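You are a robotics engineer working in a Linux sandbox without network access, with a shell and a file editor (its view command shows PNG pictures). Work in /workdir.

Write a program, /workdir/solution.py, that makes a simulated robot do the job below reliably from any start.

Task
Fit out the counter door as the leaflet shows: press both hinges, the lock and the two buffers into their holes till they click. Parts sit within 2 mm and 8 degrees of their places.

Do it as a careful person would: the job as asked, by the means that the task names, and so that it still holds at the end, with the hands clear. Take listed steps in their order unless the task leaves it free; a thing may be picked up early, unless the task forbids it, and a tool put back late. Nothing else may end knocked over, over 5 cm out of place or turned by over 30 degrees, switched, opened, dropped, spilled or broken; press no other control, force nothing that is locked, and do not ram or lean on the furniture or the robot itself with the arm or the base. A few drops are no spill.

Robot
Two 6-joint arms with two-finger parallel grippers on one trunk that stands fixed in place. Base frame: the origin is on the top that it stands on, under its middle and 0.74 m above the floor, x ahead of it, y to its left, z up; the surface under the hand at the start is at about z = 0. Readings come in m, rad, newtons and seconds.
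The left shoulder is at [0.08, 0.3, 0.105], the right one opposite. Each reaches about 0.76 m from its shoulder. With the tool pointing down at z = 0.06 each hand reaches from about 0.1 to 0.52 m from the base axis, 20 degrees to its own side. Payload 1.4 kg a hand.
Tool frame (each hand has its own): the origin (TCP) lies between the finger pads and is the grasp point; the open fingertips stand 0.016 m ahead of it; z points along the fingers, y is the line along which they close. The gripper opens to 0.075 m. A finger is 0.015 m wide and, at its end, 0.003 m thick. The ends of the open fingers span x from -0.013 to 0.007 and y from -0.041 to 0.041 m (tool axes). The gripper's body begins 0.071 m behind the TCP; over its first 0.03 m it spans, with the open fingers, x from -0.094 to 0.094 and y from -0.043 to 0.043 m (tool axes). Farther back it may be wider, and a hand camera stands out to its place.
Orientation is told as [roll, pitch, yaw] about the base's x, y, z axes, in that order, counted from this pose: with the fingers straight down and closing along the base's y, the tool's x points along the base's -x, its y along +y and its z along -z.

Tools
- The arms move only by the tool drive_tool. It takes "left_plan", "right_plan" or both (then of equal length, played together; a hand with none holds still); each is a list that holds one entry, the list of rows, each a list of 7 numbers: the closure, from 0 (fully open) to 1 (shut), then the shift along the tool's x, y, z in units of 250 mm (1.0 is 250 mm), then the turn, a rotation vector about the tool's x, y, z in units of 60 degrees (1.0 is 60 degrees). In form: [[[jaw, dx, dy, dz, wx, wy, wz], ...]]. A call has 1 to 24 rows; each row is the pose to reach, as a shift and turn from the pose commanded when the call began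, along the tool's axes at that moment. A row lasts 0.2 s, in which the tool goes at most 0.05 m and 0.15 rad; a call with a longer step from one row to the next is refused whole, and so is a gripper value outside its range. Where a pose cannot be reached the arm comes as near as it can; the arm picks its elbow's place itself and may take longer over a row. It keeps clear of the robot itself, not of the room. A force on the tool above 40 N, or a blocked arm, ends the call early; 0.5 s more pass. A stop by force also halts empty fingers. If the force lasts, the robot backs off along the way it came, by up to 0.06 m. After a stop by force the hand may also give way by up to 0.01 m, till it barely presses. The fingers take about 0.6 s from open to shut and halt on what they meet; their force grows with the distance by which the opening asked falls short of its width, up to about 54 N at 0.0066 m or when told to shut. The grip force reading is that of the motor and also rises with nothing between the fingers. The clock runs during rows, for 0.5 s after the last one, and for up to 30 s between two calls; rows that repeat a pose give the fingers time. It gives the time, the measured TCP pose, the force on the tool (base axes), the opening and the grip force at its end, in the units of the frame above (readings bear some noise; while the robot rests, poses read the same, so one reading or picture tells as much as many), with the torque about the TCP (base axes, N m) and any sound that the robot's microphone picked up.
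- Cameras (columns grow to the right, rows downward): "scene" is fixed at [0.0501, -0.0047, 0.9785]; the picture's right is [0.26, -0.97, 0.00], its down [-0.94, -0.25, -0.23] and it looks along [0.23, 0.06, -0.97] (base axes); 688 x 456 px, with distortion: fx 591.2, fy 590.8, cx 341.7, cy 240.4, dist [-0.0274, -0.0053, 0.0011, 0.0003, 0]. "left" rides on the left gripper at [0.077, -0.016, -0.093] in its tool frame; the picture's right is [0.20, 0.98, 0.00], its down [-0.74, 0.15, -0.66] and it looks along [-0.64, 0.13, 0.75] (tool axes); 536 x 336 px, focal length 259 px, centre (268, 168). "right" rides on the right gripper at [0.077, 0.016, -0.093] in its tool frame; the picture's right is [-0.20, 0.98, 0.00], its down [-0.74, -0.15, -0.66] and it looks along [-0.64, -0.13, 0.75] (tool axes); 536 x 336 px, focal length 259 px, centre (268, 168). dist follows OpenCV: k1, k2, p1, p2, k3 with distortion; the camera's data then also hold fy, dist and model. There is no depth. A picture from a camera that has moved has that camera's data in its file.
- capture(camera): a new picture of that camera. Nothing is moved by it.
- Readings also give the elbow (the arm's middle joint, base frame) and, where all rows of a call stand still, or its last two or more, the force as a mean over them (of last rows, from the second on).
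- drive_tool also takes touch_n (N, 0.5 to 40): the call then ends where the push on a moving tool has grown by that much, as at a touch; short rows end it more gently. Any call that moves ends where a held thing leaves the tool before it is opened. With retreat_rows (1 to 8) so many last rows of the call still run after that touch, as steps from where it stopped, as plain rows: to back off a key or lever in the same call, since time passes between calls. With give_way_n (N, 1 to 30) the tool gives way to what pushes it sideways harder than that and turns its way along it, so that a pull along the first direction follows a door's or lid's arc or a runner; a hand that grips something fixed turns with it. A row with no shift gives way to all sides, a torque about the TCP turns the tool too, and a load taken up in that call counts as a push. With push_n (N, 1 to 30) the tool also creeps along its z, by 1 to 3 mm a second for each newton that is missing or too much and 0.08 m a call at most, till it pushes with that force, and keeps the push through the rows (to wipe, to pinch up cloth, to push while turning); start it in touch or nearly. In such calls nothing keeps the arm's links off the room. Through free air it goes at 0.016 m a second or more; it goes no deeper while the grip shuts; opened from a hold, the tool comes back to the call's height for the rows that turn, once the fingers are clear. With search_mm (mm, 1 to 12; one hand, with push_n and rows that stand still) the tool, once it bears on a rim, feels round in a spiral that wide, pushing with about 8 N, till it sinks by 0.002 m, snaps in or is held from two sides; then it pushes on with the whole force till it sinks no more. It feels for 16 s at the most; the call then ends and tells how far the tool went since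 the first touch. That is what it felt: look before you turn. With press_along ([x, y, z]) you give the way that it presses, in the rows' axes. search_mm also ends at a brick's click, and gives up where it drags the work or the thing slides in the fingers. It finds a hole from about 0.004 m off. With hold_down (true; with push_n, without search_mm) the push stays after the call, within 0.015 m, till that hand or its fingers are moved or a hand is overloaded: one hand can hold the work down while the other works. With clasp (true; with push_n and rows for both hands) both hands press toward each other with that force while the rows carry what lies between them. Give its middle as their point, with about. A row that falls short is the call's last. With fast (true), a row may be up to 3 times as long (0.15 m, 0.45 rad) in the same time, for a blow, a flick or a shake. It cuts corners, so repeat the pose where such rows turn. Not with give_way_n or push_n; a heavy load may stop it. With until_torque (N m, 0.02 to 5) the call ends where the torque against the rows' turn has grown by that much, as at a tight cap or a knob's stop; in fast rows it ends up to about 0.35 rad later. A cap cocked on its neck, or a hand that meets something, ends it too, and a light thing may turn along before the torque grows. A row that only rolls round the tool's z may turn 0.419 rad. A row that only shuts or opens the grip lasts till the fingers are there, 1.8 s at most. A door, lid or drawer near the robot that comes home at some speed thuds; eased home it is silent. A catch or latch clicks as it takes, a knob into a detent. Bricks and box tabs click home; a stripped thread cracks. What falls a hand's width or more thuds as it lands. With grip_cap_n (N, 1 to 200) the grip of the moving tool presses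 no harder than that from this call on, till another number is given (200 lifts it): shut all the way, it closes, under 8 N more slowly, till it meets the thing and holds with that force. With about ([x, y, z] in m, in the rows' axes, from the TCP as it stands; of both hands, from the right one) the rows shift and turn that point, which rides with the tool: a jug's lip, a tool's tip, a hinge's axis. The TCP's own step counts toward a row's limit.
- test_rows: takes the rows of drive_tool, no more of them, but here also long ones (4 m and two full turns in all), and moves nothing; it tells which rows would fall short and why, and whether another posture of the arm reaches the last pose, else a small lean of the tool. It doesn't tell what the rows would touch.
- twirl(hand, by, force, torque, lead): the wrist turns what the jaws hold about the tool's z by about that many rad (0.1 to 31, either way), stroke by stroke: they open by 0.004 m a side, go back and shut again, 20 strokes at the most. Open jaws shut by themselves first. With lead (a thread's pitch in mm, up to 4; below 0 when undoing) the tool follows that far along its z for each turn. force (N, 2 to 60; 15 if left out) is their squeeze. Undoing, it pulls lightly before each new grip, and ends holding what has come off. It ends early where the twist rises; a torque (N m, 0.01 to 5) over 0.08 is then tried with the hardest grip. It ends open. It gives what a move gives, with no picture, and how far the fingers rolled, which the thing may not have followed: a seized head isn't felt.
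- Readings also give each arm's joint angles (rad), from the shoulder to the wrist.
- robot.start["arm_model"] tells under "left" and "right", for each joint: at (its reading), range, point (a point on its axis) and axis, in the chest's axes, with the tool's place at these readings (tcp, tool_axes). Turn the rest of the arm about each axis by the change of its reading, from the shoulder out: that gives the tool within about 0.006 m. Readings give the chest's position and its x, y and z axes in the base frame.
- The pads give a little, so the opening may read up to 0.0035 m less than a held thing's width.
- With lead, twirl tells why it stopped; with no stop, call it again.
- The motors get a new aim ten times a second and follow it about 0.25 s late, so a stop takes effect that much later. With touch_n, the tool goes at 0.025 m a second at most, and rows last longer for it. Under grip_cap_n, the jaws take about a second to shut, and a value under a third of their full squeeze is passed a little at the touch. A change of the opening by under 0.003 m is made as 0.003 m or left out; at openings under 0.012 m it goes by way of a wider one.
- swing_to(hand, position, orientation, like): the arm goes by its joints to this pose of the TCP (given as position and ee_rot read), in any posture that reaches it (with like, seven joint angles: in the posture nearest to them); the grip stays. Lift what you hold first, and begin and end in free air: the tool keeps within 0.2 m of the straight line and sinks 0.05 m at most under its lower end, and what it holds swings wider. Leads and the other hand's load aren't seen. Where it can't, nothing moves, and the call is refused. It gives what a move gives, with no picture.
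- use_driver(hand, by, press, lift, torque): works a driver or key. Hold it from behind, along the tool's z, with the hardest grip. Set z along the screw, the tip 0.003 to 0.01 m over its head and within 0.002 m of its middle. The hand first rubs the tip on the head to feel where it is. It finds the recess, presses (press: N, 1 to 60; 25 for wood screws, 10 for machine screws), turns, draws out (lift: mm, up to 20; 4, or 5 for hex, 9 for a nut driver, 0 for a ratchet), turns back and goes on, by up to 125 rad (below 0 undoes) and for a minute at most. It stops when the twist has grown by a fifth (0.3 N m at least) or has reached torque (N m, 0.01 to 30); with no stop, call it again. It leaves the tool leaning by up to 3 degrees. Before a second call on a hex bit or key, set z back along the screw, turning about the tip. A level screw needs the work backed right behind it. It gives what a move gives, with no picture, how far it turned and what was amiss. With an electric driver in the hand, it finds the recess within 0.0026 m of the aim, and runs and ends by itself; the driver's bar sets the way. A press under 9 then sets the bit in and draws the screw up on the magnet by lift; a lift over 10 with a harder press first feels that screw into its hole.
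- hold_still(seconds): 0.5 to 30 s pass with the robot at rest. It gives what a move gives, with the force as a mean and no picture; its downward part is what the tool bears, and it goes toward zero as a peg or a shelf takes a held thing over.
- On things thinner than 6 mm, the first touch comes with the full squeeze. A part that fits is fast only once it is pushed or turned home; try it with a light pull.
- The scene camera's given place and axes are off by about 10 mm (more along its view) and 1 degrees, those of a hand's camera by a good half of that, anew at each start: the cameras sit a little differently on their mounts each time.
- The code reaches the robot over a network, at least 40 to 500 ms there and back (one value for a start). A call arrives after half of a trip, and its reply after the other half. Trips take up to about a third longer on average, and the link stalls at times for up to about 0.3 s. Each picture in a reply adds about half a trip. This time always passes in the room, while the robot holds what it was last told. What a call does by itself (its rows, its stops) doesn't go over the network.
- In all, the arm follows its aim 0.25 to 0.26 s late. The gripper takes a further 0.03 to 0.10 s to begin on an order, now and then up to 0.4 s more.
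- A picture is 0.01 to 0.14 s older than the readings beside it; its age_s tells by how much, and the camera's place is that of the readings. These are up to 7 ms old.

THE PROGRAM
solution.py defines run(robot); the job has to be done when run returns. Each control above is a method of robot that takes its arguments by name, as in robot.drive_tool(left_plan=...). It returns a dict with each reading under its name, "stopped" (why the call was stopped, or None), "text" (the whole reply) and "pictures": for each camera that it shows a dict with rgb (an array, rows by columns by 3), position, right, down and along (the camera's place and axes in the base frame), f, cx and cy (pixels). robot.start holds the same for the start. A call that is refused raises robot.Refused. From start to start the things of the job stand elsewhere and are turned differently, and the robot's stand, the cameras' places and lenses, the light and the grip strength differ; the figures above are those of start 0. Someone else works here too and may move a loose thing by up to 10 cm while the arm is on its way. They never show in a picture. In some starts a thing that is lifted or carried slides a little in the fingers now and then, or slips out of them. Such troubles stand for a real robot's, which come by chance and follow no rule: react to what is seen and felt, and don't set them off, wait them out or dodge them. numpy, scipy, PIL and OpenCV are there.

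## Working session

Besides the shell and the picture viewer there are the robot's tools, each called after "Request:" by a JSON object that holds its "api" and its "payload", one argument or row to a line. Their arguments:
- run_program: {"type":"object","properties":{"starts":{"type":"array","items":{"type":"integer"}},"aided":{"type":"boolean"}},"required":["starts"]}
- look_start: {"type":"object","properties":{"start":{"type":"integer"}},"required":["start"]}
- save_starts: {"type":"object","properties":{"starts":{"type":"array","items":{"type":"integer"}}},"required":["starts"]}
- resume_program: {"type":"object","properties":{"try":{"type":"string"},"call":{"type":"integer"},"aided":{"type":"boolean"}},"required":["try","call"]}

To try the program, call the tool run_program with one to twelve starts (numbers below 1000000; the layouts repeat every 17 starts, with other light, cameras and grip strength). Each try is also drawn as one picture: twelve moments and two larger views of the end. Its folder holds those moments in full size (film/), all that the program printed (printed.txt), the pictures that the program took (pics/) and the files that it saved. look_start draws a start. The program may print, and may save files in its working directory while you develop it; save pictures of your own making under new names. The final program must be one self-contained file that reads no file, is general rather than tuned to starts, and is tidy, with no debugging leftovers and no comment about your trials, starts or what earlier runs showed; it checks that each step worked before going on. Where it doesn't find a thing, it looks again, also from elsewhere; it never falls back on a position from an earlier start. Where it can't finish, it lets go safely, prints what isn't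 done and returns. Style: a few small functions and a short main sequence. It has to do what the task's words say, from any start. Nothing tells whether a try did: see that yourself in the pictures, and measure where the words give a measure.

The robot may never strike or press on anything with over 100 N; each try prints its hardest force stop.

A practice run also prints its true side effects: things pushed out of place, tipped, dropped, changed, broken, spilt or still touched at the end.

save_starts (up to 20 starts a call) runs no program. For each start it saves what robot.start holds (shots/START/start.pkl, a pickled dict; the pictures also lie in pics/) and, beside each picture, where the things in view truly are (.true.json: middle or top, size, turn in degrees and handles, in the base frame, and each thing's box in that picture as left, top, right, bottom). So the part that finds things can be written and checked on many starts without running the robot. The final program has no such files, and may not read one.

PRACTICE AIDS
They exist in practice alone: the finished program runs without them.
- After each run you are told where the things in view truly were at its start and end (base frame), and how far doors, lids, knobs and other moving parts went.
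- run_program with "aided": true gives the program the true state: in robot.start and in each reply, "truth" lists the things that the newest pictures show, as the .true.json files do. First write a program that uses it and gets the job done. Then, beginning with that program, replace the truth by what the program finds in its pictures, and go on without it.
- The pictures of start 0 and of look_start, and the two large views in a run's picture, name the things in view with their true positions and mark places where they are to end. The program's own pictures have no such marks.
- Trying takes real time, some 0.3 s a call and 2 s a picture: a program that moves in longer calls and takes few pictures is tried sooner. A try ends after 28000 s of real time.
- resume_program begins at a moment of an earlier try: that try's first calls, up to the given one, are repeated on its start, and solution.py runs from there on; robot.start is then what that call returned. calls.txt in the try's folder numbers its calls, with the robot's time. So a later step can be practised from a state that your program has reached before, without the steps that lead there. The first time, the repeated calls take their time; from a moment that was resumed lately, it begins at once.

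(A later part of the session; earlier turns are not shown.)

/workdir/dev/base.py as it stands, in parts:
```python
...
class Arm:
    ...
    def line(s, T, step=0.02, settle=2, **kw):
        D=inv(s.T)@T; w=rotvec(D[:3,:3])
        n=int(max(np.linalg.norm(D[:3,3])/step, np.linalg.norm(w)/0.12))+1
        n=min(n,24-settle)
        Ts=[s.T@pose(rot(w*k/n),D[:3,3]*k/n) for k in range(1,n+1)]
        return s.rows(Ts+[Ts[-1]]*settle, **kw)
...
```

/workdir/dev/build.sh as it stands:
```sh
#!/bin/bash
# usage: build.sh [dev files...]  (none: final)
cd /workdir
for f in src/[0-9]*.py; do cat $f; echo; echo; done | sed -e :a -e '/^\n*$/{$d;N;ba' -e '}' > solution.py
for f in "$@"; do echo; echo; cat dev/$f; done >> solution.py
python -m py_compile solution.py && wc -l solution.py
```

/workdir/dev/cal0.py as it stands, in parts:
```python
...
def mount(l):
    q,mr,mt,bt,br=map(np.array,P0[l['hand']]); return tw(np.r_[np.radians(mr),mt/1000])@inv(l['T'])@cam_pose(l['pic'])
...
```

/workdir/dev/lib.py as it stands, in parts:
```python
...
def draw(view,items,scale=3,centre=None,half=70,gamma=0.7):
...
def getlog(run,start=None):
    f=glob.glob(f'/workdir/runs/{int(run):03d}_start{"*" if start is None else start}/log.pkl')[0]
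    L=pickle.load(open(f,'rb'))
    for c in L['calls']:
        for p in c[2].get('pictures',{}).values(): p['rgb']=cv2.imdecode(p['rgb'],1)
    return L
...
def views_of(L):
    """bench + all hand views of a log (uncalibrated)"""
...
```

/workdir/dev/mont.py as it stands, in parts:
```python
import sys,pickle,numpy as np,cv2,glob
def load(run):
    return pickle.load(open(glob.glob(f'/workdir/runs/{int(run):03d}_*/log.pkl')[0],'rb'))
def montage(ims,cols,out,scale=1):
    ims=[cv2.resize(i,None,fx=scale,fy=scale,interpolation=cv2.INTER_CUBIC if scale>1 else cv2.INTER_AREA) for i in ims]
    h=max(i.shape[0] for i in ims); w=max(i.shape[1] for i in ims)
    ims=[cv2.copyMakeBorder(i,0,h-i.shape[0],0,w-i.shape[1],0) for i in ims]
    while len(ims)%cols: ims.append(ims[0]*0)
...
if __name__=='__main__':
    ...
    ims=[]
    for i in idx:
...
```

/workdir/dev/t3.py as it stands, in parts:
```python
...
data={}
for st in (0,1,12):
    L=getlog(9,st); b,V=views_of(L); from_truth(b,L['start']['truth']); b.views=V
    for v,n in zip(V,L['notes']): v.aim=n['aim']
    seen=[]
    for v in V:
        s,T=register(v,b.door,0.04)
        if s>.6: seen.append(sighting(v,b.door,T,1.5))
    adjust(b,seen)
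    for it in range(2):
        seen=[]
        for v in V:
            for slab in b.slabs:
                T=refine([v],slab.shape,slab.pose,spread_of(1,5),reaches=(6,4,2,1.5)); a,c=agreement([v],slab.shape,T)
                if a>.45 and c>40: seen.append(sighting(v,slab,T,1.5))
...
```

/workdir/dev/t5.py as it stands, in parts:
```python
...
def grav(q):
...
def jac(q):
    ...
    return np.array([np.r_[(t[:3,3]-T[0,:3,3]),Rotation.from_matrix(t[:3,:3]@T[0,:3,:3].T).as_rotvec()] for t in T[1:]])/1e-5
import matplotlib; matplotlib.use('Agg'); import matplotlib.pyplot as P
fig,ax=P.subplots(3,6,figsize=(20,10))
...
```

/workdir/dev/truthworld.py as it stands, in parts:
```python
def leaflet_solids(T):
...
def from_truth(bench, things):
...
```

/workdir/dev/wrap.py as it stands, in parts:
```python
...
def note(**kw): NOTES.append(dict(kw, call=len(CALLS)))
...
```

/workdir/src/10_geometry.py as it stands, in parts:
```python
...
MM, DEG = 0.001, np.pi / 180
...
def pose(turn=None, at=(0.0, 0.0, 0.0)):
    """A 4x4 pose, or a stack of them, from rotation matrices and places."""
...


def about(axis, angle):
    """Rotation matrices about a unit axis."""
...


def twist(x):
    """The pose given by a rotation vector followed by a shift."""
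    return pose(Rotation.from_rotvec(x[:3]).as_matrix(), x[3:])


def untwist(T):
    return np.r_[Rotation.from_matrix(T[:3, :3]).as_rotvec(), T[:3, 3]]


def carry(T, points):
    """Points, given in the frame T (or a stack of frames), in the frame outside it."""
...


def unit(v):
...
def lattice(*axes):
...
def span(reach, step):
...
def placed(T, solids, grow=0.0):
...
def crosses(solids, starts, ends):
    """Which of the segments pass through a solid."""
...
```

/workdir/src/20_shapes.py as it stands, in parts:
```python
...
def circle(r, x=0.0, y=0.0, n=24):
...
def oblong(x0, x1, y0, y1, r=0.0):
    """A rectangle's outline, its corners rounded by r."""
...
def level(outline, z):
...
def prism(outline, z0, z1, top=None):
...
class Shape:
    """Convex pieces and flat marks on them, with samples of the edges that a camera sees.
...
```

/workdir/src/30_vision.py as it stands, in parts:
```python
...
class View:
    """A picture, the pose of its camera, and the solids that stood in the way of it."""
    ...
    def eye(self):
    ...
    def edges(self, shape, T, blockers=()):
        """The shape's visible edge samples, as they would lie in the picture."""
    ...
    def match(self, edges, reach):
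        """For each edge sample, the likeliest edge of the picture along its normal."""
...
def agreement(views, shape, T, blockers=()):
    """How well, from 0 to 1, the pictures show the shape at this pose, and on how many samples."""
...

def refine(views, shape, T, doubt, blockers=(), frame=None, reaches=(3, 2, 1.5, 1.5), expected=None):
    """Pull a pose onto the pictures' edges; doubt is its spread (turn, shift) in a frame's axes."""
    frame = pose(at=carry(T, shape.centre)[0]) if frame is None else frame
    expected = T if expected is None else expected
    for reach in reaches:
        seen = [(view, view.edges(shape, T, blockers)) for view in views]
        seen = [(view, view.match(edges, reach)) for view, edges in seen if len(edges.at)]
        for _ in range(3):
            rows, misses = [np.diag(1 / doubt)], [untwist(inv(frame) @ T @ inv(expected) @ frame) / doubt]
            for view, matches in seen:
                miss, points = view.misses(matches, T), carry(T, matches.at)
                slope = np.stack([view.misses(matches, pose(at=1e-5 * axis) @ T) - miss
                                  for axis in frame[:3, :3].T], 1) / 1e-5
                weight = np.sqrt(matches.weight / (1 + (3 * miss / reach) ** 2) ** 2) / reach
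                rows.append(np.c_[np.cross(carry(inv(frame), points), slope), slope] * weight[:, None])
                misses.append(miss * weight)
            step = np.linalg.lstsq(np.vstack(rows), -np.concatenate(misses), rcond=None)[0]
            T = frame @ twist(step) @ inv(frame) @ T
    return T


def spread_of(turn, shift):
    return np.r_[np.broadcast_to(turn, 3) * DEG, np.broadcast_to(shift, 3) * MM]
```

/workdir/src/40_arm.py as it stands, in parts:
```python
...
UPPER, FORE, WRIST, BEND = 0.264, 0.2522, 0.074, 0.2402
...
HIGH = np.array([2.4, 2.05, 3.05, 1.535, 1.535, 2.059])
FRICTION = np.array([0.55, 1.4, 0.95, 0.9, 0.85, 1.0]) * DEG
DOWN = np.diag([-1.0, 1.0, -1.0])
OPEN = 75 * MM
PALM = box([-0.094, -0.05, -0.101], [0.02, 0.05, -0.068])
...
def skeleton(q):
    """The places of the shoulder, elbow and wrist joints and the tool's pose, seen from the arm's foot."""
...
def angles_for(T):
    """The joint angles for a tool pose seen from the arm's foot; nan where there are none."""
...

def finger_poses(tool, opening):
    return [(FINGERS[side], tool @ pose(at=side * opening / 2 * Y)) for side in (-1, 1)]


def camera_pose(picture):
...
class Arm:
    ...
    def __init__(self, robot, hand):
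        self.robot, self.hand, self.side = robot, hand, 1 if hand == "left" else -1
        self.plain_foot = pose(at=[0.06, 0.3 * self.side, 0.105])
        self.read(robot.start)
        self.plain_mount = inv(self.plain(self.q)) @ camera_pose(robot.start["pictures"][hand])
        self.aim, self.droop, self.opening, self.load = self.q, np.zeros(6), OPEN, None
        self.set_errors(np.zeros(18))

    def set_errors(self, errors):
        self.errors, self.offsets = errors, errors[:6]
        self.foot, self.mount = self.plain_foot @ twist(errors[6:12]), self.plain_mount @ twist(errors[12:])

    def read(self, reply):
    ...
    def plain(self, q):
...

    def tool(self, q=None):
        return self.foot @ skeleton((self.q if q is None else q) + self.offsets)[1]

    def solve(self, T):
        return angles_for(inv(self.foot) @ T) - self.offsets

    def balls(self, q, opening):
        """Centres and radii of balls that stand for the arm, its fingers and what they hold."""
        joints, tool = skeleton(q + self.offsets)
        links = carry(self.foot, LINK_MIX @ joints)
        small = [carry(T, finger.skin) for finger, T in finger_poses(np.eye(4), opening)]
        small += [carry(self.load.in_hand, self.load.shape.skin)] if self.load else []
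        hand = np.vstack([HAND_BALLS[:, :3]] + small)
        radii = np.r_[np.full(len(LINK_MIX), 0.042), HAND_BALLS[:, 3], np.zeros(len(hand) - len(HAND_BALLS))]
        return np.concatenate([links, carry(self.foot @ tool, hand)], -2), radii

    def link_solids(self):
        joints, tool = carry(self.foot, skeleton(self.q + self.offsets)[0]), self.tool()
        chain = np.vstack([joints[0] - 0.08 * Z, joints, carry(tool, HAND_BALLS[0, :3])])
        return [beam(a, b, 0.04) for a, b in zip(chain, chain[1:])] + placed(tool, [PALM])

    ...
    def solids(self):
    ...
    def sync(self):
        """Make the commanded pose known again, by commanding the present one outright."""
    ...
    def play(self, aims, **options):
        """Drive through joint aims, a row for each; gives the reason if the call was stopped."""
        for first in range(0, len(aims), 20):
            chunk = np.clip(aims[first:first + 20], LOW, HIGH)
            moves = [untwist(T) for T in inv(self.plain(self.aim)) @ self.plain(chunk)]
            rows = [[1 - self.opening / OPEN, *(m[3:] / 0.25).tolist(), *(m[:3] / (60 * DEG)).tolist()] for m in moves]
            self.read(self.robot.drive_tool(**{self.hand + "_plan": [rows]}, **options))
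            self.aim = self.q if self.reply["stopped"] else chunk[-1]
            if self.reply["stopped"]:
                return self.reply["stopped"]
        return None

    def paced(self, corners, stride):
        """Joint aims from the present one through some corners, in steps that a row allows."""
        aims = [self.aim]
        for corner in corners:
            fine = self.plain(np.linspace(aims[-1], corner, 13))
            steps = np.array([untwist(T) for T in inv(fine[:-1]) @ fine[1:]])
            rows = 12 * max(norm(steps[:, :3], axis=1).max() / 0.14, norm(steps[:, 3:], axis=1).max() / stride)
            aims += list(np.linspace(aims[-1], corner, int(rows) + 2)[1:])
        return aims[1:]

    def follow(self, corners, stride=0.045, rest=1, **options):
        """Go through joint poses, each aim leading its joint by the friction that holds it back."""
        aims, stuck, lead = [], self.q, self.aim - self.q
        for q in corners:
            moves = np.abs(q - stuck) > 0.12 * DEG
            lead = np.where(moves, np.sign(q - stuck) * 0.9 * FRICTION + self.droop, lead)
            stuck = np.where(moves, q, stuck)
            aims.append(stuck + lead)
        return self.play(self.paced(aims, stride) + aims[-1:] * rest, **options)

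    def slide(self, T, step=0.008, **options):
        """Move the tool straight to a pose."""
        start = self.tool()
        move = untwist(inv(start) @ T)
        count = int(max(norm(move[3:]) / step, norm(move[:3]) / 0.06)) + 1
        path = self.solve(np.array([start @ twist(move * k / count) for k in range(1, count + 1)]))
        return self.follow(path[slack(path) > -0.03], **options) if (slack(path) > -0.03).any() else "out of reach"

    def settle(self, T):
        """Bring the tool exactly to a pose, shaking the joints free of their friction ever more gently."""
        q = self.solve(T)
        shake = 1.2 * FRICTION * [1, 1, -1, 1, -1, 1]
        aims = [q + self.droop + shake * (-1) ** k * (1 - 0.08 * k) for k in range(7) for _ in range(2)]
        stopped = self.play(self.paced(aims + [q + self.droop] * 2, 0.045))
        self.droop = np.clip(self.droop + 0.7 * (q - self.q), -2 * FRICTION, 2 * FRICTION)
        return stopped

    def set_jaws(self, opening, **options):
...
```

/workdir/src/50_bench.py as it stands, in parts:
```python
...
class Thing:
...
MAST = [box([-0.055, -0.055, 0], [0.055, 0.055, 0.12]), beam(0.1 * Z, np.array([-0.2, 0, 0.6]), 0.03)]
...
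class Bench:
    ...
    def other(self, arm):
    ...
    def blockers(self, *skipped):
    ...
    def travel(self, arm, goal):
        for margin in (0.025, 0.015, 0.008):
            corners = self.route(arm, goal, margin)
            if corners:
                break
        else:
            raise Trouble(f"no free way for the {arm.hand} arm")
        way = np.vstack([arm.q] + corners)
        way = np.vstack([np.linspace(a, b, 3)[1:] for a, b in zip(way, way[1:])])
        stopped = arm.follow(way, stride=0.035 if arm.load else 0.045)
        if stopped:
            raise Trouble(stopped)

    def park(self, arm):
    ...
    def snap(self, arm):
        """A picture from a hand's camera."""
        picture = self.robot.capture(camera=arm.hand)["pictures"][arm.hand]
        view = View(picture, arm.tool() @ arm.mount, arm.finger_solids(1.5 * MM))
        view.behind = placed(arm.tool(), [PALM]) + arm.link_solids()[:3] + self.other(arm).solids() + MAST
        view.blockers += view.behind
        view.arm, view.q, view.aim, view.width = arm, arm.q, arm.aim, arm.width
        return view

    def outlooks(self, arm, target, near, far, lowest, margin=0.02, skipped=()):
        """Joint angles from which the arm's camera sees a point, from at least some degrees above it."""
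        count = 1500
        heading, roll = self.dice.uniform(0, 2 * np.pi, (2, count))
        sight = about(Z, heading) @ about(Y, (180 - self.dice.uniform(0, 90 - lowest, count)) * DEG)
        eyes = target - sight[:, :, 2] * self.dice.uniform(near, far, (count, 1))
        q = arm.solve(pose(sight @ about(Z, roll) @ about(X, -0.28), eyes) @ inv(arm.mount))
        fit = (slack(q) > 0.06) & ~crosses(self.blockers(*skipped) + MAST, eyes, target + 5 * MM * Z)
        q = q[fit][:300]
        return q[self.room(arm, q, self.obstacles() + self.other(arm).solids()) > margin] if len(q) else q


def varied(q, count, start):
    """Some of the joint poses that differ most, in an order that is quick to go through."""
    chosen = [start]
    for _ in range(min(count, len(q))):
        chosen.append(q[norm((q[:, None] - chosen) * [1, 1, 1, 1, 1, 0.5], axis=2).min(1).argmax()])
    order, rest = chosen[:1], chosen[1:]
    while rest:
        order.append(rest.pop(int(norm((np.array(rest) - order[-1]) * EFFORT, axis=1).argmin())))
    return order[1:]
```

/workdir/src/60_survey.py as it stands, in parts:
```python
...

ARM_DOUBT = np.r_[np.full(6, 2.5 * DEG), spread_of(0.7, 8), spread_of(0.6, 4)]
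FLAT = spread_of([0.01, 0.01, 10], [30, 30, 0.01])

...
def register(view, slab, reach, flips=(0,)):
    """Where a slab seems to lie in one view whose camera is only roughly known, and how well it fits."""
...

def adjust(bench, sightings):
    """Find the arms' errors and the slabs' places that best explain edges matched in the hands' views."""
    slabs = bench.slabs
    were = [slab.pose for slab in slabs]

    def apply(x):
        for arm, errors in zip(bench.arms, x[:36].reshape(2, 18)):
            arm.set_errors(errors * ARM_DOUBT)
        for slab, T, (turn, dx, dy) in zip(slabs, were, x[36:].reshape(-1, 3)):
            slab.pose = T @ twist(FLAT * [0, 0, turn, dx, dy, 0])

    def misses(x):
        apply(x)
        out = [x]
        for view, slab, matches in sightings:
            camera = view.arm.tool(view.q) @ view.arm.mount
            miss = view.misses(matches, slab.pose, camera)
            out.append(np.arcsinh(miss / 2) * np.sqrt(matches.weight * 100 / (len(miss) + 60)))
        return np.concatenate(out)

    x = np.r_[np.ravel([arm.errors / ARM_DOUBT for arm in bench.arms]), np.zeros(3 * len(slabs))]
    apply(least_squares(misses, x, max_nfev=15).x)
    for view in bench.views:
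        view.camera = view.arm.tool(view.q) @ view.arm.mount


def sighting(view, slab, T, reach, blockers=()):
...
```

View /workdir/v/m.png

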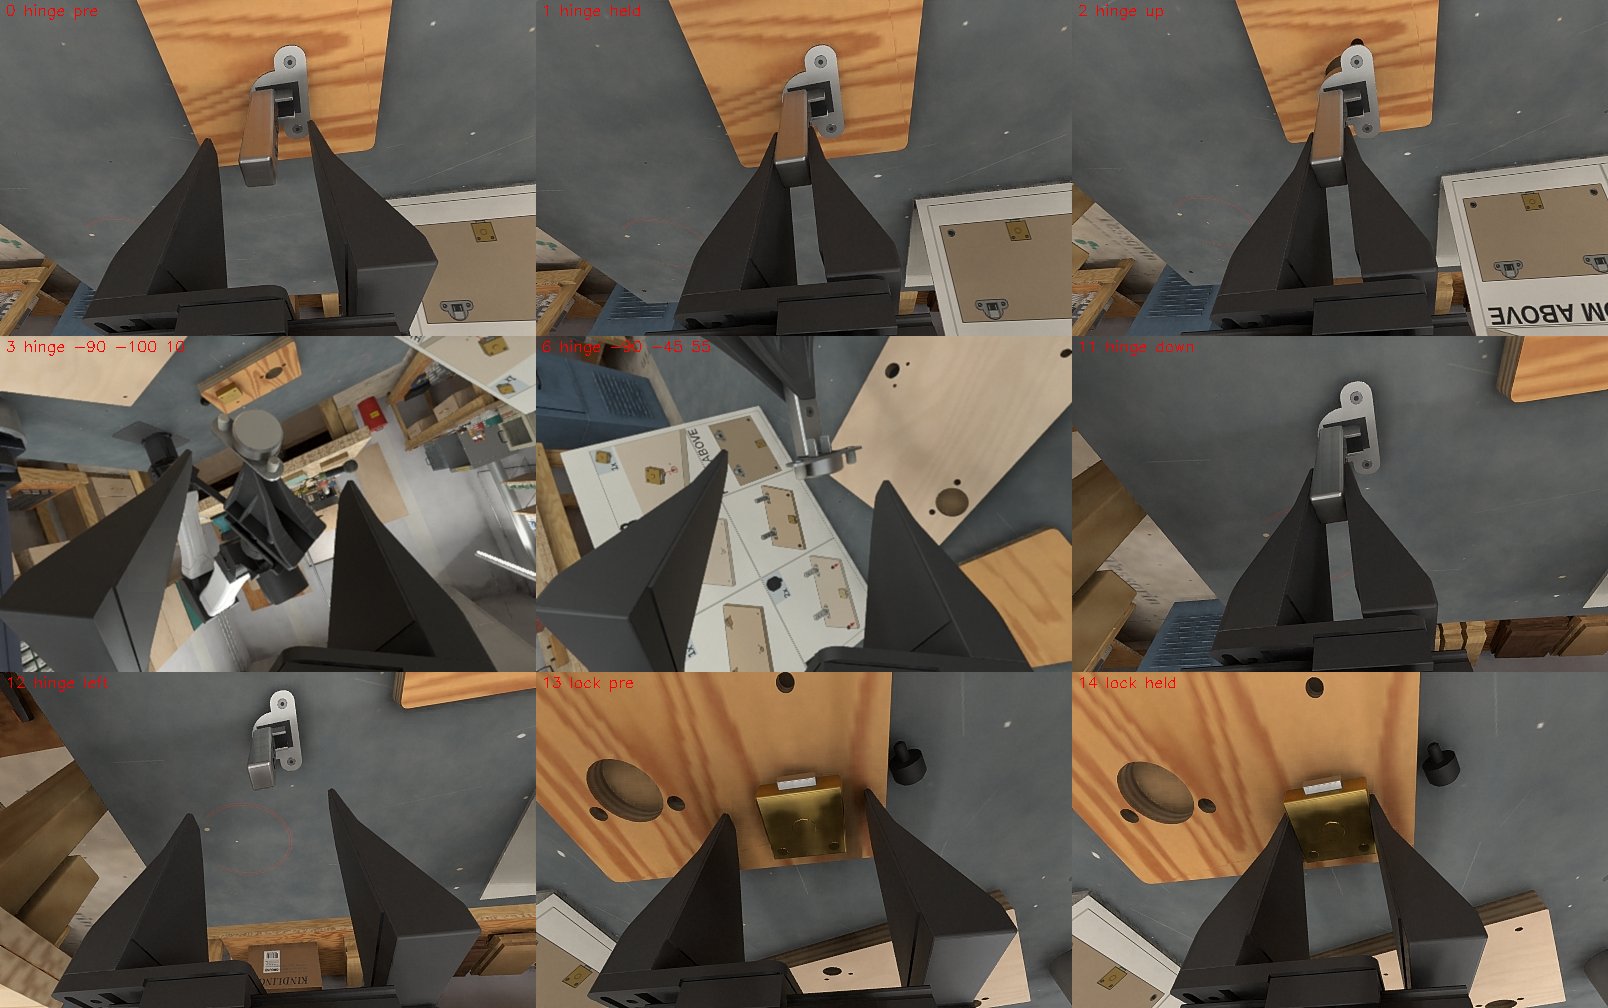

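```bash
cd /workdir/dev; cat >> lib.py <<'E'
def plot(series,title='',size=(300,260),line=False):
    im=np.full((size[1],size[0],3),255,'u1'); A=np.vstack([np.c_[x,y] for x,y in series]); lo,hi=A.min(0),A.max(0); hi=hi+1e-9
    f=lambda p:((p-lo)/(hi-lo)*[size[0]-40,-(size[1]-50)]+[20,size[1]-22]).astype(int)
    o=f(np.zeros(2)); cv2.line(im,(int(np.clip(o[0],-9,9999)),0),(int(np.clip(o[0],-9,9999)),size[1]),(200,)*3); cv2.line(im,(0,int(np.clip(o[1],-9,9999))),(size[0],int(np.clip(o[1],-9,9999))),(200,)*3)
    for k,(x,y) in enumerate(series):
        c=[(0,0,255),(0,160,0),(255,0,0),(200,0,200),(0,160,200),(160,160,0)][k%6]; P=f(np.c_[x,y])
        for p in P: cv2.circle(im,tuple(map(int,p)),2,c,-1)
        if line: cv2.polylines(im,[P.astype('i4')],False,c)
    cv2.putText(im,title+' y %.2f..%.2f'%(lo[1],hi[1]),(3,12),0,.42,0); cv2.putText(im,'x %.2f..%.2f'%(lo[0],hi[0]),(3,size[1]-4),0,.42,0); cv2.rectangle(im,(0,0),(size[0]-1,size[1]-1),0)
    return im
E
python - <<'E'
s=open('t5.py').read(); s=s[:s.index('import matplotlib')]+'''
D=[]
for st in (0,1,12):
    L=getlog(9,st); b,V=views_of(L)
    for hand in ('left','right'):
      d=[]
      for v,n in zip(V,L['notes']):
        if v.arm.hand!=hand: continue
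        r=L['calls'][v.n-1][2]; h=v.arm.hand; lag=n['aim']-v.q; W=np.r_[r[h+'_ft_force'],r[h+'_moment']]; tau=jac(v.q)@W
        d.append([v.last,lag/DEG,tau,np.r_[0,grav(v.q),0,0]])
      D.append(np.array(d))
montage([plot([(d[:,a,j],d[:,b,j]) for d in D],f'{t} {j}',(260,260)) for a,b,t in((0,1,'lag/last'),(1,2,'tau/lag'),(3,1,'lag/g')) for j in range(6)],6,'../v/m.png')
'''
open('t5.py','w').write(s)
E
python t5.py
```

```text
(no output)
```

View /workdir/v/m.png

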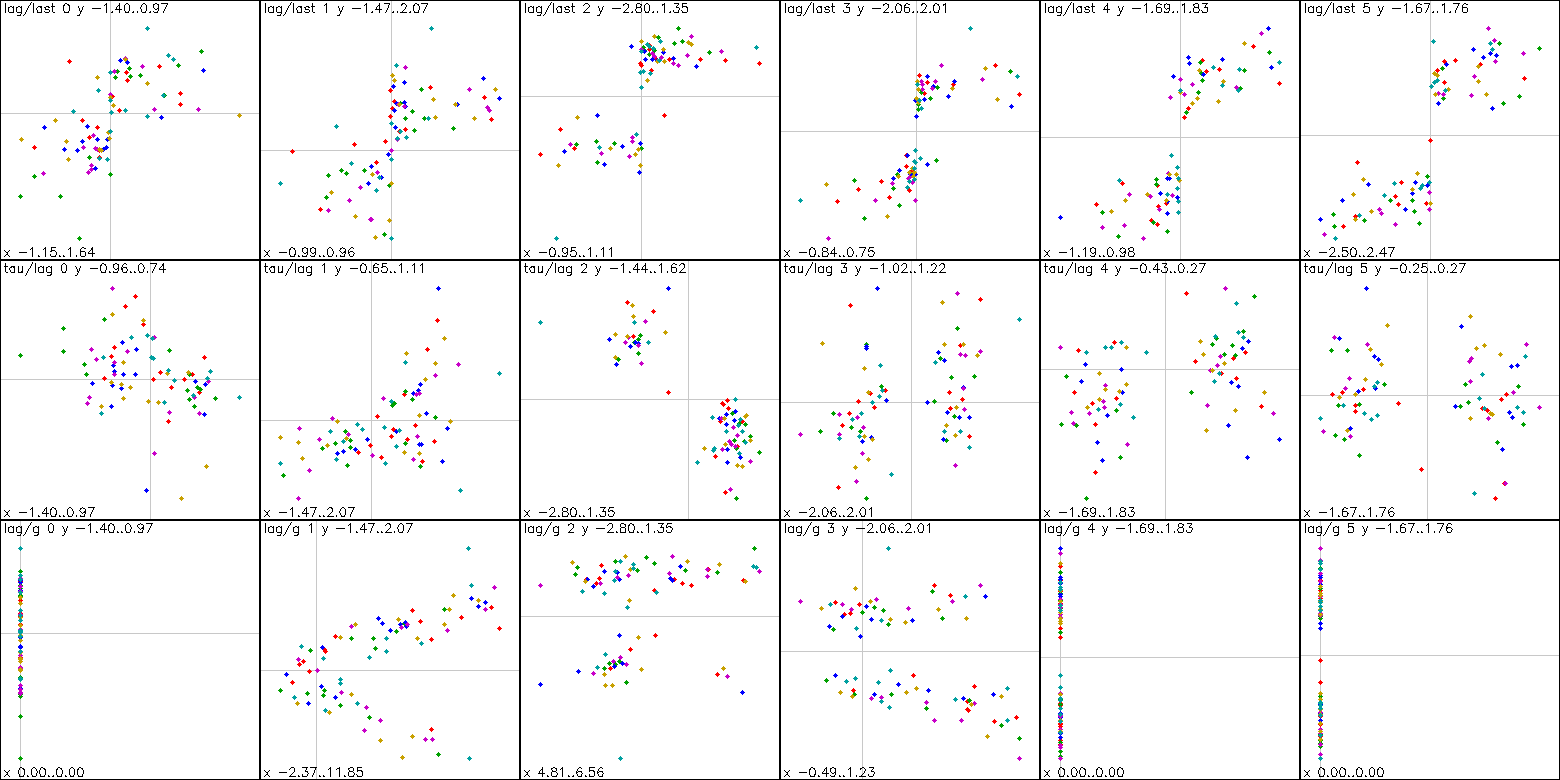

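```bash
cd /workdir; python - <<'E'
p='/workdir/src/40_arm.py'; s=open(p).read()
s=s.replace('''FRICTION = np.array([0.55, 1.4, 0.95, 0.9, 0.85, 1.0]) * DEG
''','')
s=s.replace('''def finger_poses(''','''def gravity(q):
    """Roughly the torque, in N m, that the arm's weight puts on each joint."""
    lean = np.cumsum(q[..., 1:4], -1) - [0, BEND, 0]
    return (np.sin(lean) * [9.0, 5.4, 1.7]) @ np.c_[np.zeros(3), np.tri(3), np.zeros((3, 2))]


def friction(q):
    """How far each joint's aim has to lead before the joint moves."""
    return ([0.55, 0.22, 0.25, 0.8, 0.85, 1.0] + np.abs(gravity(q)) * [0, 0.115, 0.125, 0.3, 0, 0]) * DEG


def finger_poses(''')
s=s.replace('''        self.set_errors(np.zeros(18))

    def set_errors(self, errors):
        self.errors, self.offsets = errors, errors[:6]
        self.foot, self.mount = self.plain_foot @ twist(errors[6:12]), self.plain_mount @ twist(errors[12:])
''','''        self.set_errors(np.zeros(25))

    def set_errors(self, errors):
        """Errors count in units of their usual spread: joint zeros, backlash, flex, foot, camera mount."""
        self.errors, self.zeros = errors, 2.5 * DEG * errors[:6]
        self.backlash, self.flex = (0.12 + 0.08 * errors[6:12]) * DEG, (0.2 + 0.12 * errors[12]) * DEG
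        self.foot = self.plain_foot @ twist(spread_of(1, 6) * errors[13:19])
        self.mount = self.plain_mount @ twist(spread_of(0.6, [4, 4, 7]) * errors[19:])

    def offsets(self, q, lead=0.0):
        """How far the links truly are from the motors' angles."""
        weight = gravity(q)
        return self.zeros + self.flex * weight + self.backlash * np.tanh(5 * weight - 2 * lead / friction(q))
''')
s=s.replace('''    def tool(self, q=None):
        return self.foot @ skeleton((self.q if q is None else q) + self.offsets)[1]

    def solve(self, T):
        return angles_for(inv(self.foot) @ T) - self.offsets
''','''    def tool(self, q=None, aim=None):
        """The tool's true pose, now or at other readings."""
        q, aim = (self.q, self.aim) if q is None else (q, aim)
        return self.foot @ skeleton(q + self.offsets(q, aim - q))[1]

    def solve(self, T):
        links = angles_for(inv(self.foot) @ T)
        return links - self.offsets(links - self.offsets(links))
''')
s=s.replace("skeleton(q + self.offsets)","skeleton(q + self.offsets(q))").replace("skeleton(self.q + self.offsets)[0]","skeleton(self.q + self.zeros)[0]")
s=s.replace("np.sign(q - stuck) * 0.9 * FRICTION + self.droop","np.sign(q - stuck) * friction(q) + self.droop")
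s=s.replace("shake = 1.2 * FRICTION * [","shake = 1.3 * friction(q) * [").replace("-2 * FRICTION, 2 * FRICTION","-DEG, DEG")
s=s.replace("def follow(self, corners, stride=0.045, rest=1,","def follow(self, corners, stride=0.045, rest=2,")
open(p,'w').write(s)

p='/workdir/src/50_bench.py'; s=open(p).read()
s=s.replace('''["pictures"][arm.hand]
''','''["pictures"][arm.hand]
        arm.q = angles_for(inv(arm.plain_foot) @ camera_pose(picture) @ inv(arm.plain_mount))
''')
open(p,'w').write(s)

p='/workdir/src/30_vision.py'; s=open(p).read()
a=s.index('def refine('); b=s.index('def spread_of')
s=s[:a]+'''def pull(view, matches, T, frame, reach):
    """Weighted linear equations for the twist of T, in a frame's axes, that puts its edges on their matches."""
    miss = view.misses(matches, T)
    slope = np.stack([view.misses(matches, pose(at=1e-5 * axis) @ T) - miss for axis in frame[:3, :3].T], 1) / 1e-5
    weight = np.sqrt(matches.weight) / (1 + (3 * miss / reach) ** 2) / reach
    return np.c_[np.cross(carry(inv(frame) @ T, matches.at), slope), slope, miss] * weight[:, None]


def refine(views, shape, T, doubt, blockers=(), frame=None, reaches=(3, 2, 1.5, 1.5), expected=None):
    """Pull a pose onto the pictures' edges; doubt is its spread (turn, shift) in a frame's axes."""
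    frame = pose(at=carry(T, shape.centre)[0]) if frame is None else frame
    expected = T if expected is None else expected
    for reach in reaches:
        seen = [(view, view.edges(shape, T, blockers)) for view in views]
        seen = [(view, view.match(edges, reach)) for view, edges in seen if len(edges.at)]
        for _ in range(3):
            prior = np.c_[np.eye(6), untwist(inv(frame) @ T @ inv(expected) @ frame)] / doubt[:, None]
            rows = np.vstack([prior] + [pull(view, matches, T, frame, reach) for view, matches in seen])
            T = frame @ twist(np.linalg.lstsq(rows[:, :6], -rows[:, 6], rcond=None)[0]) @ inv(frame) @ T
    return T


'''+s[b:]
open(p,'w').write(s)

p='/workdir/src/10_geometry.py'; s=open(p).read()
s=s.replace('''    return np.r_[Rotation.from_matrix(T[:3, :3]).as_rotvec(), T[:3, 3]]''','''    return np.concatenate([Rotation.from_matrix(T[..., :3, :3]).as_rotvec(), T[..., :3, 3]], -1)''')
s=s.replace('''pose(Rotation.from_rotvec(x[:3]).as_matrix(), x[3:])''','''pose(Rotation.from_rotvec(x[..., :3]).as_matrix(), x[..., 3:])''')
open(p,'w').write(s)
p='/workdir/src/40_arm.py'; s=open(p).read()
s=s.replace("moves = [untwist(T) for T in inv(self.plain(self.aim)) @ self.plain(chunk)]","moves = untwist(inv(self.plain(self.aim)) @ self.plain(chunk))")
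s=s.replace("steps = np.array([untwist(T) for T in inv(fine[:-1]) @ fine[1:]])","steps = untwist(inv(fine[:-1]) @ fine[1:])")
s=s.replace("self.solve(np.array([start @ twist(move * k / count) for k in range(1, count + 1)]))","self.solve(start @ twist(np.linspace(move / count, move, count)))")
open(p,'w').write(s)

p='/workdir/src/60_survey.py'; s=open(p).read()
s=s.replace('''ARM_DOUBT = np.r_[np.full(6, 2.5 * DEG), spread_of(0.7, 8), spread_of(0.6, 4)]
''','''Sighting = namedtuple("Sighting", "view slab relative firmness")
''')
s=s[:s.index('def adjust(')]+'''def sighting(view, slab, T, blockers=()):
    """A slab's fitted pose as seen from the camera, with how firmly the picture fixes each part of it."""
    rows = pull(view, view.match(view.edges(slab.shape, T, blockers), 1.5), T, T, 1.5)[:, :6]
    return Sighting(view, slab, inv(view.camera) @ T, np.linalg.qr(rows, mode="r") * np.sqrt(200 / (len(rows) + 60)))


def adjust(bench, sightings):
    """Find the arms' errors and the slabs' places that best explain the sightings."""
    slabs, were = bench.slabs, np.array([slab.pose for slab in bench.slabs])
    groups = [(arm, [s for s in sightings if s.view.arm is arm]) for arm in bench.arms]
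    groups = [(arm, *map(np.array, zip(*[(s.view.q, s.view.aim, s.relative, s.firmness, slabs.index(s.slab))
                                         for s in own]))) for arm, own in groups if own]

    def misses(x):
        out, places = [x], were @ twist(FLAT * np.pad(x[50:].reshape(-1, 3), ((0, 0), (2, 1))))
        for arm, errors in zip(bench.arms, x[:50].reshape(2, 25)):
            arm.set_errors(errors)
        for slab, T in zip(slabs, places):
            slab.pose = T
        for arm, q, aim, relative, firmness, which in groups:
            miss = (firmness @ untwist(inv(arm.tool(q, aim) @ arm.mount @ relative) @ places[which])[..., None])[..., 0]
            size = norm(miss, axis=1, keepdims=True) / 3 + 1e-9
            out.append((miss * np.sqrt(np.log1p(size ** 2)) / size).ravel())
            if arm.mount_seen is not None:
                out.append(arm.mount_firmness @ untwist(arm.mount_seen @ inv(arm.mount)))
        return np.concatenate(out)

    x = np.r_[np.ravel([arm.errors for arm in bench.arms]), np.zeros(3 * len(slabs))]
    misses(least_squares(misses, x, max_nfev=25).x)
    for view in bench.views:
        view.camera = view.arm.tool(view.q, view.aim) @ view.arm.mount
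'''
open(p,'w').write(s)
p='/workdir/src/40_arm.py'; s=open(p).read()
s=s.replace("        self.set_errors(np.zeros(25))","        self.mount_seen = self.mount_firmness = None\n        self.set_errors(np.zeros(25))")
open(p,'w').write(s)
E
cd dev; cat > t3.py <<'E'
from lib import *
data={}
for st in (0,1,12):
    L=getlog(9,st); b,V=views_of(L); from_truth(b,L['start']['truth']); b.views=V
    print('q pic - q read',np.array([v.q-n['q'] for v,n in zip(V,L['notes'])]).std(0)/DEG)
    for v,n in zip(V,L['notes']): v.aim=n['aim']
    seen=[]
    for v in V:
        s,T=register(v,b.door,0.04)
        if s>.6: seen.append(sighting(v,b.door,T))
    adjust(b,seen)
    for it in range(2):
        seen=[]
        for v in V:
            for slab in b.slabs:
                T=refine([v],slab.shape,slab.pose,spread_of(2,8),reaches=(6,4,2,1.5)); a,c=agreement([v],slab.shape,T)
                if a>.45 and c>40: seen.append(sighting(v,slab,T))
        t=time.time(); adjust(b,seen)
    print(st,len(seen),time.time()-t,[np.round(s.pose[:2,3]*1000) for s in b.slabs])
    for arm in b.arms: print(arm.errors)
    print(np.array([norm(s.firmness@untwist(inv(s.view.camera@s.relative)@s.slab.pose)) for s in seen]).round(1))
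    data[st]=(b,V)
    for v in V: v.maps={}
    b.robot=None
    for a in b.arms: a.robot=None
pickle.dump(data,open('cal9.pkl','wb'))
ims=[]
for st,(b,V) in data.items():
  for arm in b.arms:
    S=np.array([v.rgb for v in V if v.arm is arm]); v=View(dict(rgb=np.percentile(S,85,axis=0).astype('u1'),f=259.4,cx=268,cy=168),arm.mount,[])
    ims.append(draw(v,[(f,T,[]) for f,T in finger_poses(np.eye(4),V[0].width)],1.5)[130:])
montage(ims,2,'../v/m.png')
E
python t3.py
```

```text
q pic - q read [0.55 0.35 0.4  0.36 0.3  0.63]
0 44 2.346261739730835 [array([245.,  25.]), array([326., 266.]), array([ 318., -256.])]
[-0.26 -0.13  0.08 -0.45 -0.51  0.04  1.15  0.78  0.   -0.   -0.53  1.06 -1.21  0.05 -0.94 -0.1  -0.03 -0.58 -0.28 -0.08 -0.67 -0.71  0.26  0.92  0.94]
[ 0.1  -0.02 -0.21  0.34  0.55 -0.58  1.1   1.53 -0.01 -0.26  0.18 -0.18 -1.02 -0.15 -1.02  0.04  0.04  0.58 -0.73 -0.48 -0.   -0.57  0.97  0.98 -0.29]
[ 3.7  3.5  3.3  2.1  3.3  1.5  2.8  1.8  0.9  1.2  4.1  1.2  1.7  1.5  1.4  0.7  1.6  3.6  2.7  4.7  5.4  5.1  7.5  3.1  9.1  1.9  2.3  2.5  1.2 12.1 18.4  1.9  2.9  1.5  1.1  1.1  0.5  0.6  3.5
  1.3  0.9  3.3  2.6  2. ]
q pic - q read [0.34 0.29 0.34 0.25 0.17 0.42]
1 50 2.2144439220428467 [array([286., 166.]), array([527., 268.]), array([153., -87.])]
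[ 0.03 -0.27 -0.2   0.09 -0.15  0.31  0.17  1.24 -0.01 -0.6   0.12 -1.11 -1.05  0.34 -0.72  0.01 -0.03 -0.16 -0.78  0.03 -0.34 -0.53  0.78  0.13  0.52]
[-0.16 -0.17  0.29 -0.58 -0.89 -0.82  0.5   2.46  0.01  0.75 -0.15  0.72 -1.29 -0.28 -1.   -0.06  0.03  0.16  0.11 -0.69  0.86 -0.05  1.23 -1.27  0.79]
[ 4.2  4.9  1.5  1.2  3.   4.6  2.7  2.2  2.2  0.6  1.1  1.2  4.4  0.5  1.6  1.1  1.6  2.9  4.8  5.3  3.3  0.8  1.2  3.   5.8  6.2  1.6  1.4  2.1  2.6  3.4  8.2  1.9  2.8  2.8  0.4  0.7  1.1  1.4
  1.1  1.2 12.4  1.8  2.3  1.4  5.2  2.7  0.9  1.1  1. ]
q pic - q read [0.33 0.15 0.18 0.2  0.15 0.38]
12 54 0.9403421878814697 [array([260., 109.]), array([514., 285.]), array([ 147., -124.])]
[ 0.03 -0.11 -0.03  0.27 -0.35  0.85  1.26  1.08 -0.    0.27 -0.54  0.73 -1.07  0.16 -0.83  0.01  0.05 -0.17 -0.41  0.61 -0.25  0.01  0.09  0.26 -0.31]
[ 0.01 -0.23 -0.22  0.32 -0.49  1.09  0.22  0.34 -0.01 -1.03 -1.07 -0.17 -1.1  -0.87 -0.96  0.   -0.03  0.14 -0.77 -0.65 -0.37  0.36 -0.84 -0.73 -1.21]
[6.1 1.7 1.3 5.3 3.8 2.7 1.4 1.2 1.3 7.1 1.  1.5 1.9 0.5 3.4 1.6 1.4 2.8 1.2 2.8 7.1 2.1 3.9 1.4 1.8 2.7 0.8 2.9 1.1 1.8 4.6 5.2 2.8 5.9 2.1 0.7 1.9 1.3 2.1 3.3 2.  4.6 5.8 1.6 1.8 1.4 1.7 1.1 0.9
 1.4 1.1 1.3 1.4 1.9]
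```

View /workdir/v/m.png

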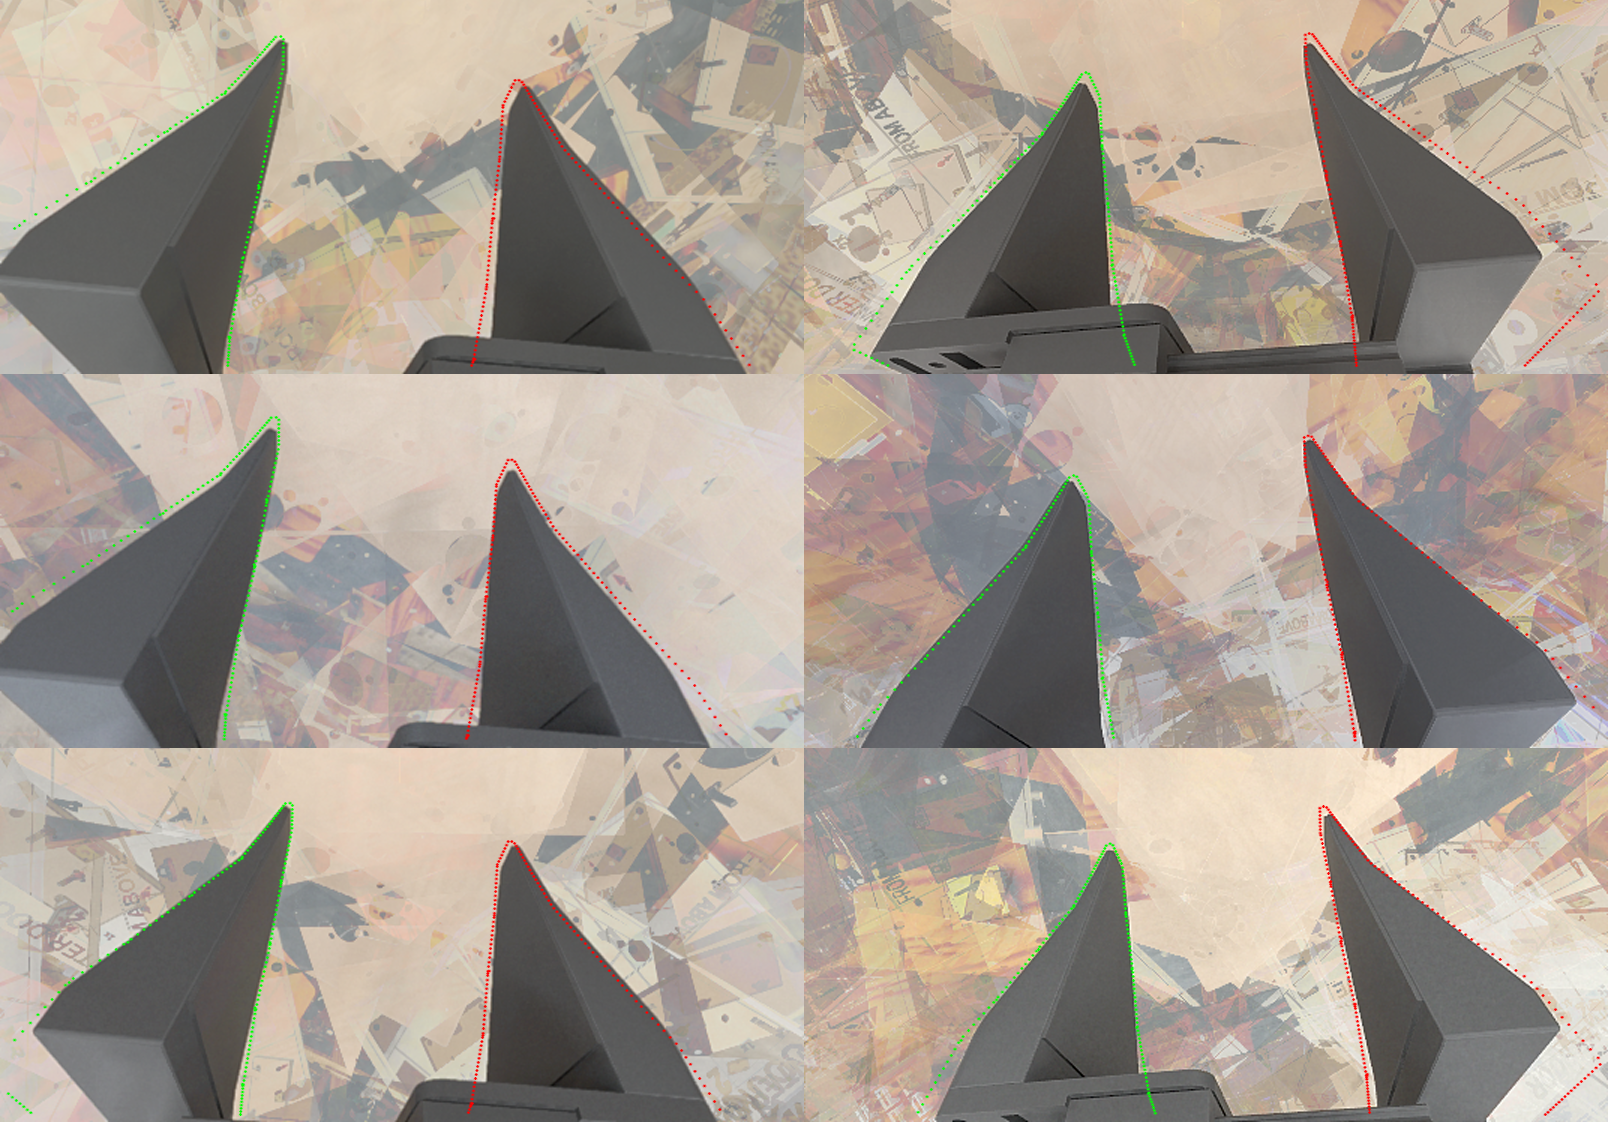

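```bash
cd /workdir; python - <<'E'
p='/workdir/src/40_arm.py'; s=open(p).read()
s=s.replace("self.backlash, self.flex = (0.12 + 0.08 * errors[6:12]) * DEG, (0.2 + 0.12 * errors[12]) * DEG",
"self.backlash = ([0.17, 0.2, 0.1, 0.1, 0.1, 0.1] + 0.07 * errors[6:12]) * DEG\n        self.flex = (0.08 + 0.05 * errors[12]) * DEG")
s=s.replace("def follow(self, corners, stride=0.045, rest=2,","def follow(self, corners, stride=0.045, rest=3,")
open(p,'w').write(s)
p='/workdir/src/50_bench.py'; s=open(p).read()
s=s.replace("stopped = arm.follow(way, stride=0.035 if arm.load else 0.045)","stopped = arm.follow(way, stride=0.035 if arm.load else 0.045, rest=5)")
s=s.replace('''        view.behind = placed(arm.tool(), [PALM]) + arm.link_solids()[:3] + self.other(arm).solids() + MAST
        view.blockers += view.behind
''','''        view.blockers += placed(arm.tool(), [PALM]) + arm.link_solids()[:3] + self.other(arm).solids() + MAST
''')
s=s.replace('''    def outlooks(''','''    def look_from(self, arm, q):
        self.park(self.other(arm))
        self.travel(arm, q)
        self.views.append(self.snap(arm))
        return self.views[-1]

    def overview(self):
        """A picture from the scene camera."""
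        picture = self.robot.capture(camera="scene")["pictures"]["scene"]
        return View(picture, camera_pose(picture), [s for arm in self.arms for s in arm.solids()] + MAST)

    def glimpses(self, arm, q, points):
        """How well, from 0 to 1, the arm's camera would see each point from each joint pose."""
        tools = arm.tool(q, q)
        in_tool, eyes = carry(inv(tools), points), (tools @ arm.mount)[:, None, :3, 3]
        ahead = carry(inv(arm.mount), in_tool)
        seen = (np.abs(ahead[..., :2]) < ahead[..., 2:] * [0.98, 0.6]).all(-1)
        hand = [s for finger, T in finger_poses(np.eye(4), arm.opening) for s in placed(T, finger.solids, 2 * MM)]
        seen[seen] = ~crosses(hand + [PALM], in_tool[seen], arm.mount[:3, 3]) & ~crosses(
            self.blockers() + MAST, *(np.broadcast_to(ends, in_tool.shape)[seen] for ends in (points, eyes)))
        return seen * unit(eyes - points)[..., 2] / (1 + (norm(eyes - points, axis=-1) / 0.42) ** 4)

    def scan(self, arm, points, count, near, far):
        """Take pictures that between them show the points best."""
        targets = points[self.dice.choice(len(points), 5)] * 0.6 + points.mean(0) * 0.4
        q = np.vstack([self.outlooks(arm, target, near, far, 50)[:40] for target in targets])
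        if not len(q):
            return
        quality, need, chosen = self.glimpses(arm, q, points), np.ones(len(points)), []
        for _ in range(count):
            novelty = np.minimum(norm(q[:, None] - ([arm.q] + chosen), axis=2).min(1), 1)
            best = (quality @ need * novelty).argmax()
            chosen.append(q[best])
            need *= 1 - 0.7 * quality[best]
        for goal in in_order(chosen, arm.q):
            self.look_from(arm, goal)

    def outlooks(''')
s=s.replace('''    order, rest = chosen[:1], chosen[1:]
''','''    return in_order(chosen[1:], start)


def in_order(goals, start):
    order, rest = [start], list(goals)
''').replace("Some of the joint poses that differ most, in an order that is quick to go through.","Some of the joint poses that differ most.")
open(p,'w').write(s)
E
cat > dev/e5.py <<'E'
def run(robot):
    bench = Bench(robot)
    bench.leaflet = [s for a in np.arange(-60, 61, 20) * DEG for s in leaflet_solids(pose(about(Z, a)) @ pose(about(Z, -90 * DEG), 0.44 * X))]
    for arm in bench.arms:
        arm.sync(); arm.follow([np.r_[arm.q[0], -0.55, 0.9, 1.5, 0, 0]])
    for arm in bench.arms: bench.park(arm)
    bench.overview()
    for arm in bench.arms:
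        bench.scan(arm, lattice(np.arange(0.1, 0.5, 0.04), arm.side * np.arange(-0.08, 0.4, 0.04), [0.02]), 3, 0.3, 0.42)
    from_truth(bench, robot.start['truth'])
    seen = []
    for arm in bench.arms[::-1]:
        for goal in varied(bench.outlooks(arm, bench.door.pose[:3, 3], 0.22, 0.36, 45), 4, arm.q):
            v = bench.look_from(arm, goal)
            score, T = register(v, bench.door, 0.04)
            if score > 0.5: seen.append(sighting(v, bench.door, T))
    adjust(bench, seen)
    for arm, board in zip(bench.arms, sorted(bench.boards, key=lambda b: -b.pose[1, 3])):
        bench.scan(arm, carry(board.pose, lattice(span(0.13, 0.026), span(0.16, 0.026), [0.004])), 4, 0.22, 0.33)
    bench.headroom = 0.0
    things = [t for t in robot.start['truth'] if any(k in t['name'] for k in ('concealed', 'brass', 'buffer'))]
    for t in things:
        c = np.array(t['centre']); bench.parts.append(Thing(t['name'], Shape([prism(oblong(-35, 35, -35, 35), 0, 1000 * t['foot_top_z'][1])], edges=False, marks=[(level(circle(3), 0), 0)]), pose(at=[c[0], c[1], 0])))
    n = len(bench.views)
    for arm in bench.arms[::-1]:
        for t, p in zip(things, bench.parts):
            c = np.array(t['centre'])
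            if (c[1] > 0.1) == (arm.side > 0):
                for goal in varied(bench.outlooks(arm, c, 0.15, 0.19, 35, 0.025, (p,)), 2, arm.q): bench.look_from(arm, goal).tag = t['name']
    for arm in bench.arms:
        q = bench.outlooks(arm, bench.door.pose[:3, 3], 0.2, 0.25, 70)
        bench.look_from(arm, q[0]); arm.set_jaws(0.016); arm.play([arm.aim] * 3); bench.views.append(bench.snap(arm))
    for v in bench.views: note(hand=v.arm.hand, q=v.q, aim=v.aim, width=v.width, tag=getattr(v, 'tag', ''))
E
dev/build.sh truthworld.py e5.py wrap.py
```

```text
889 solution.py
```

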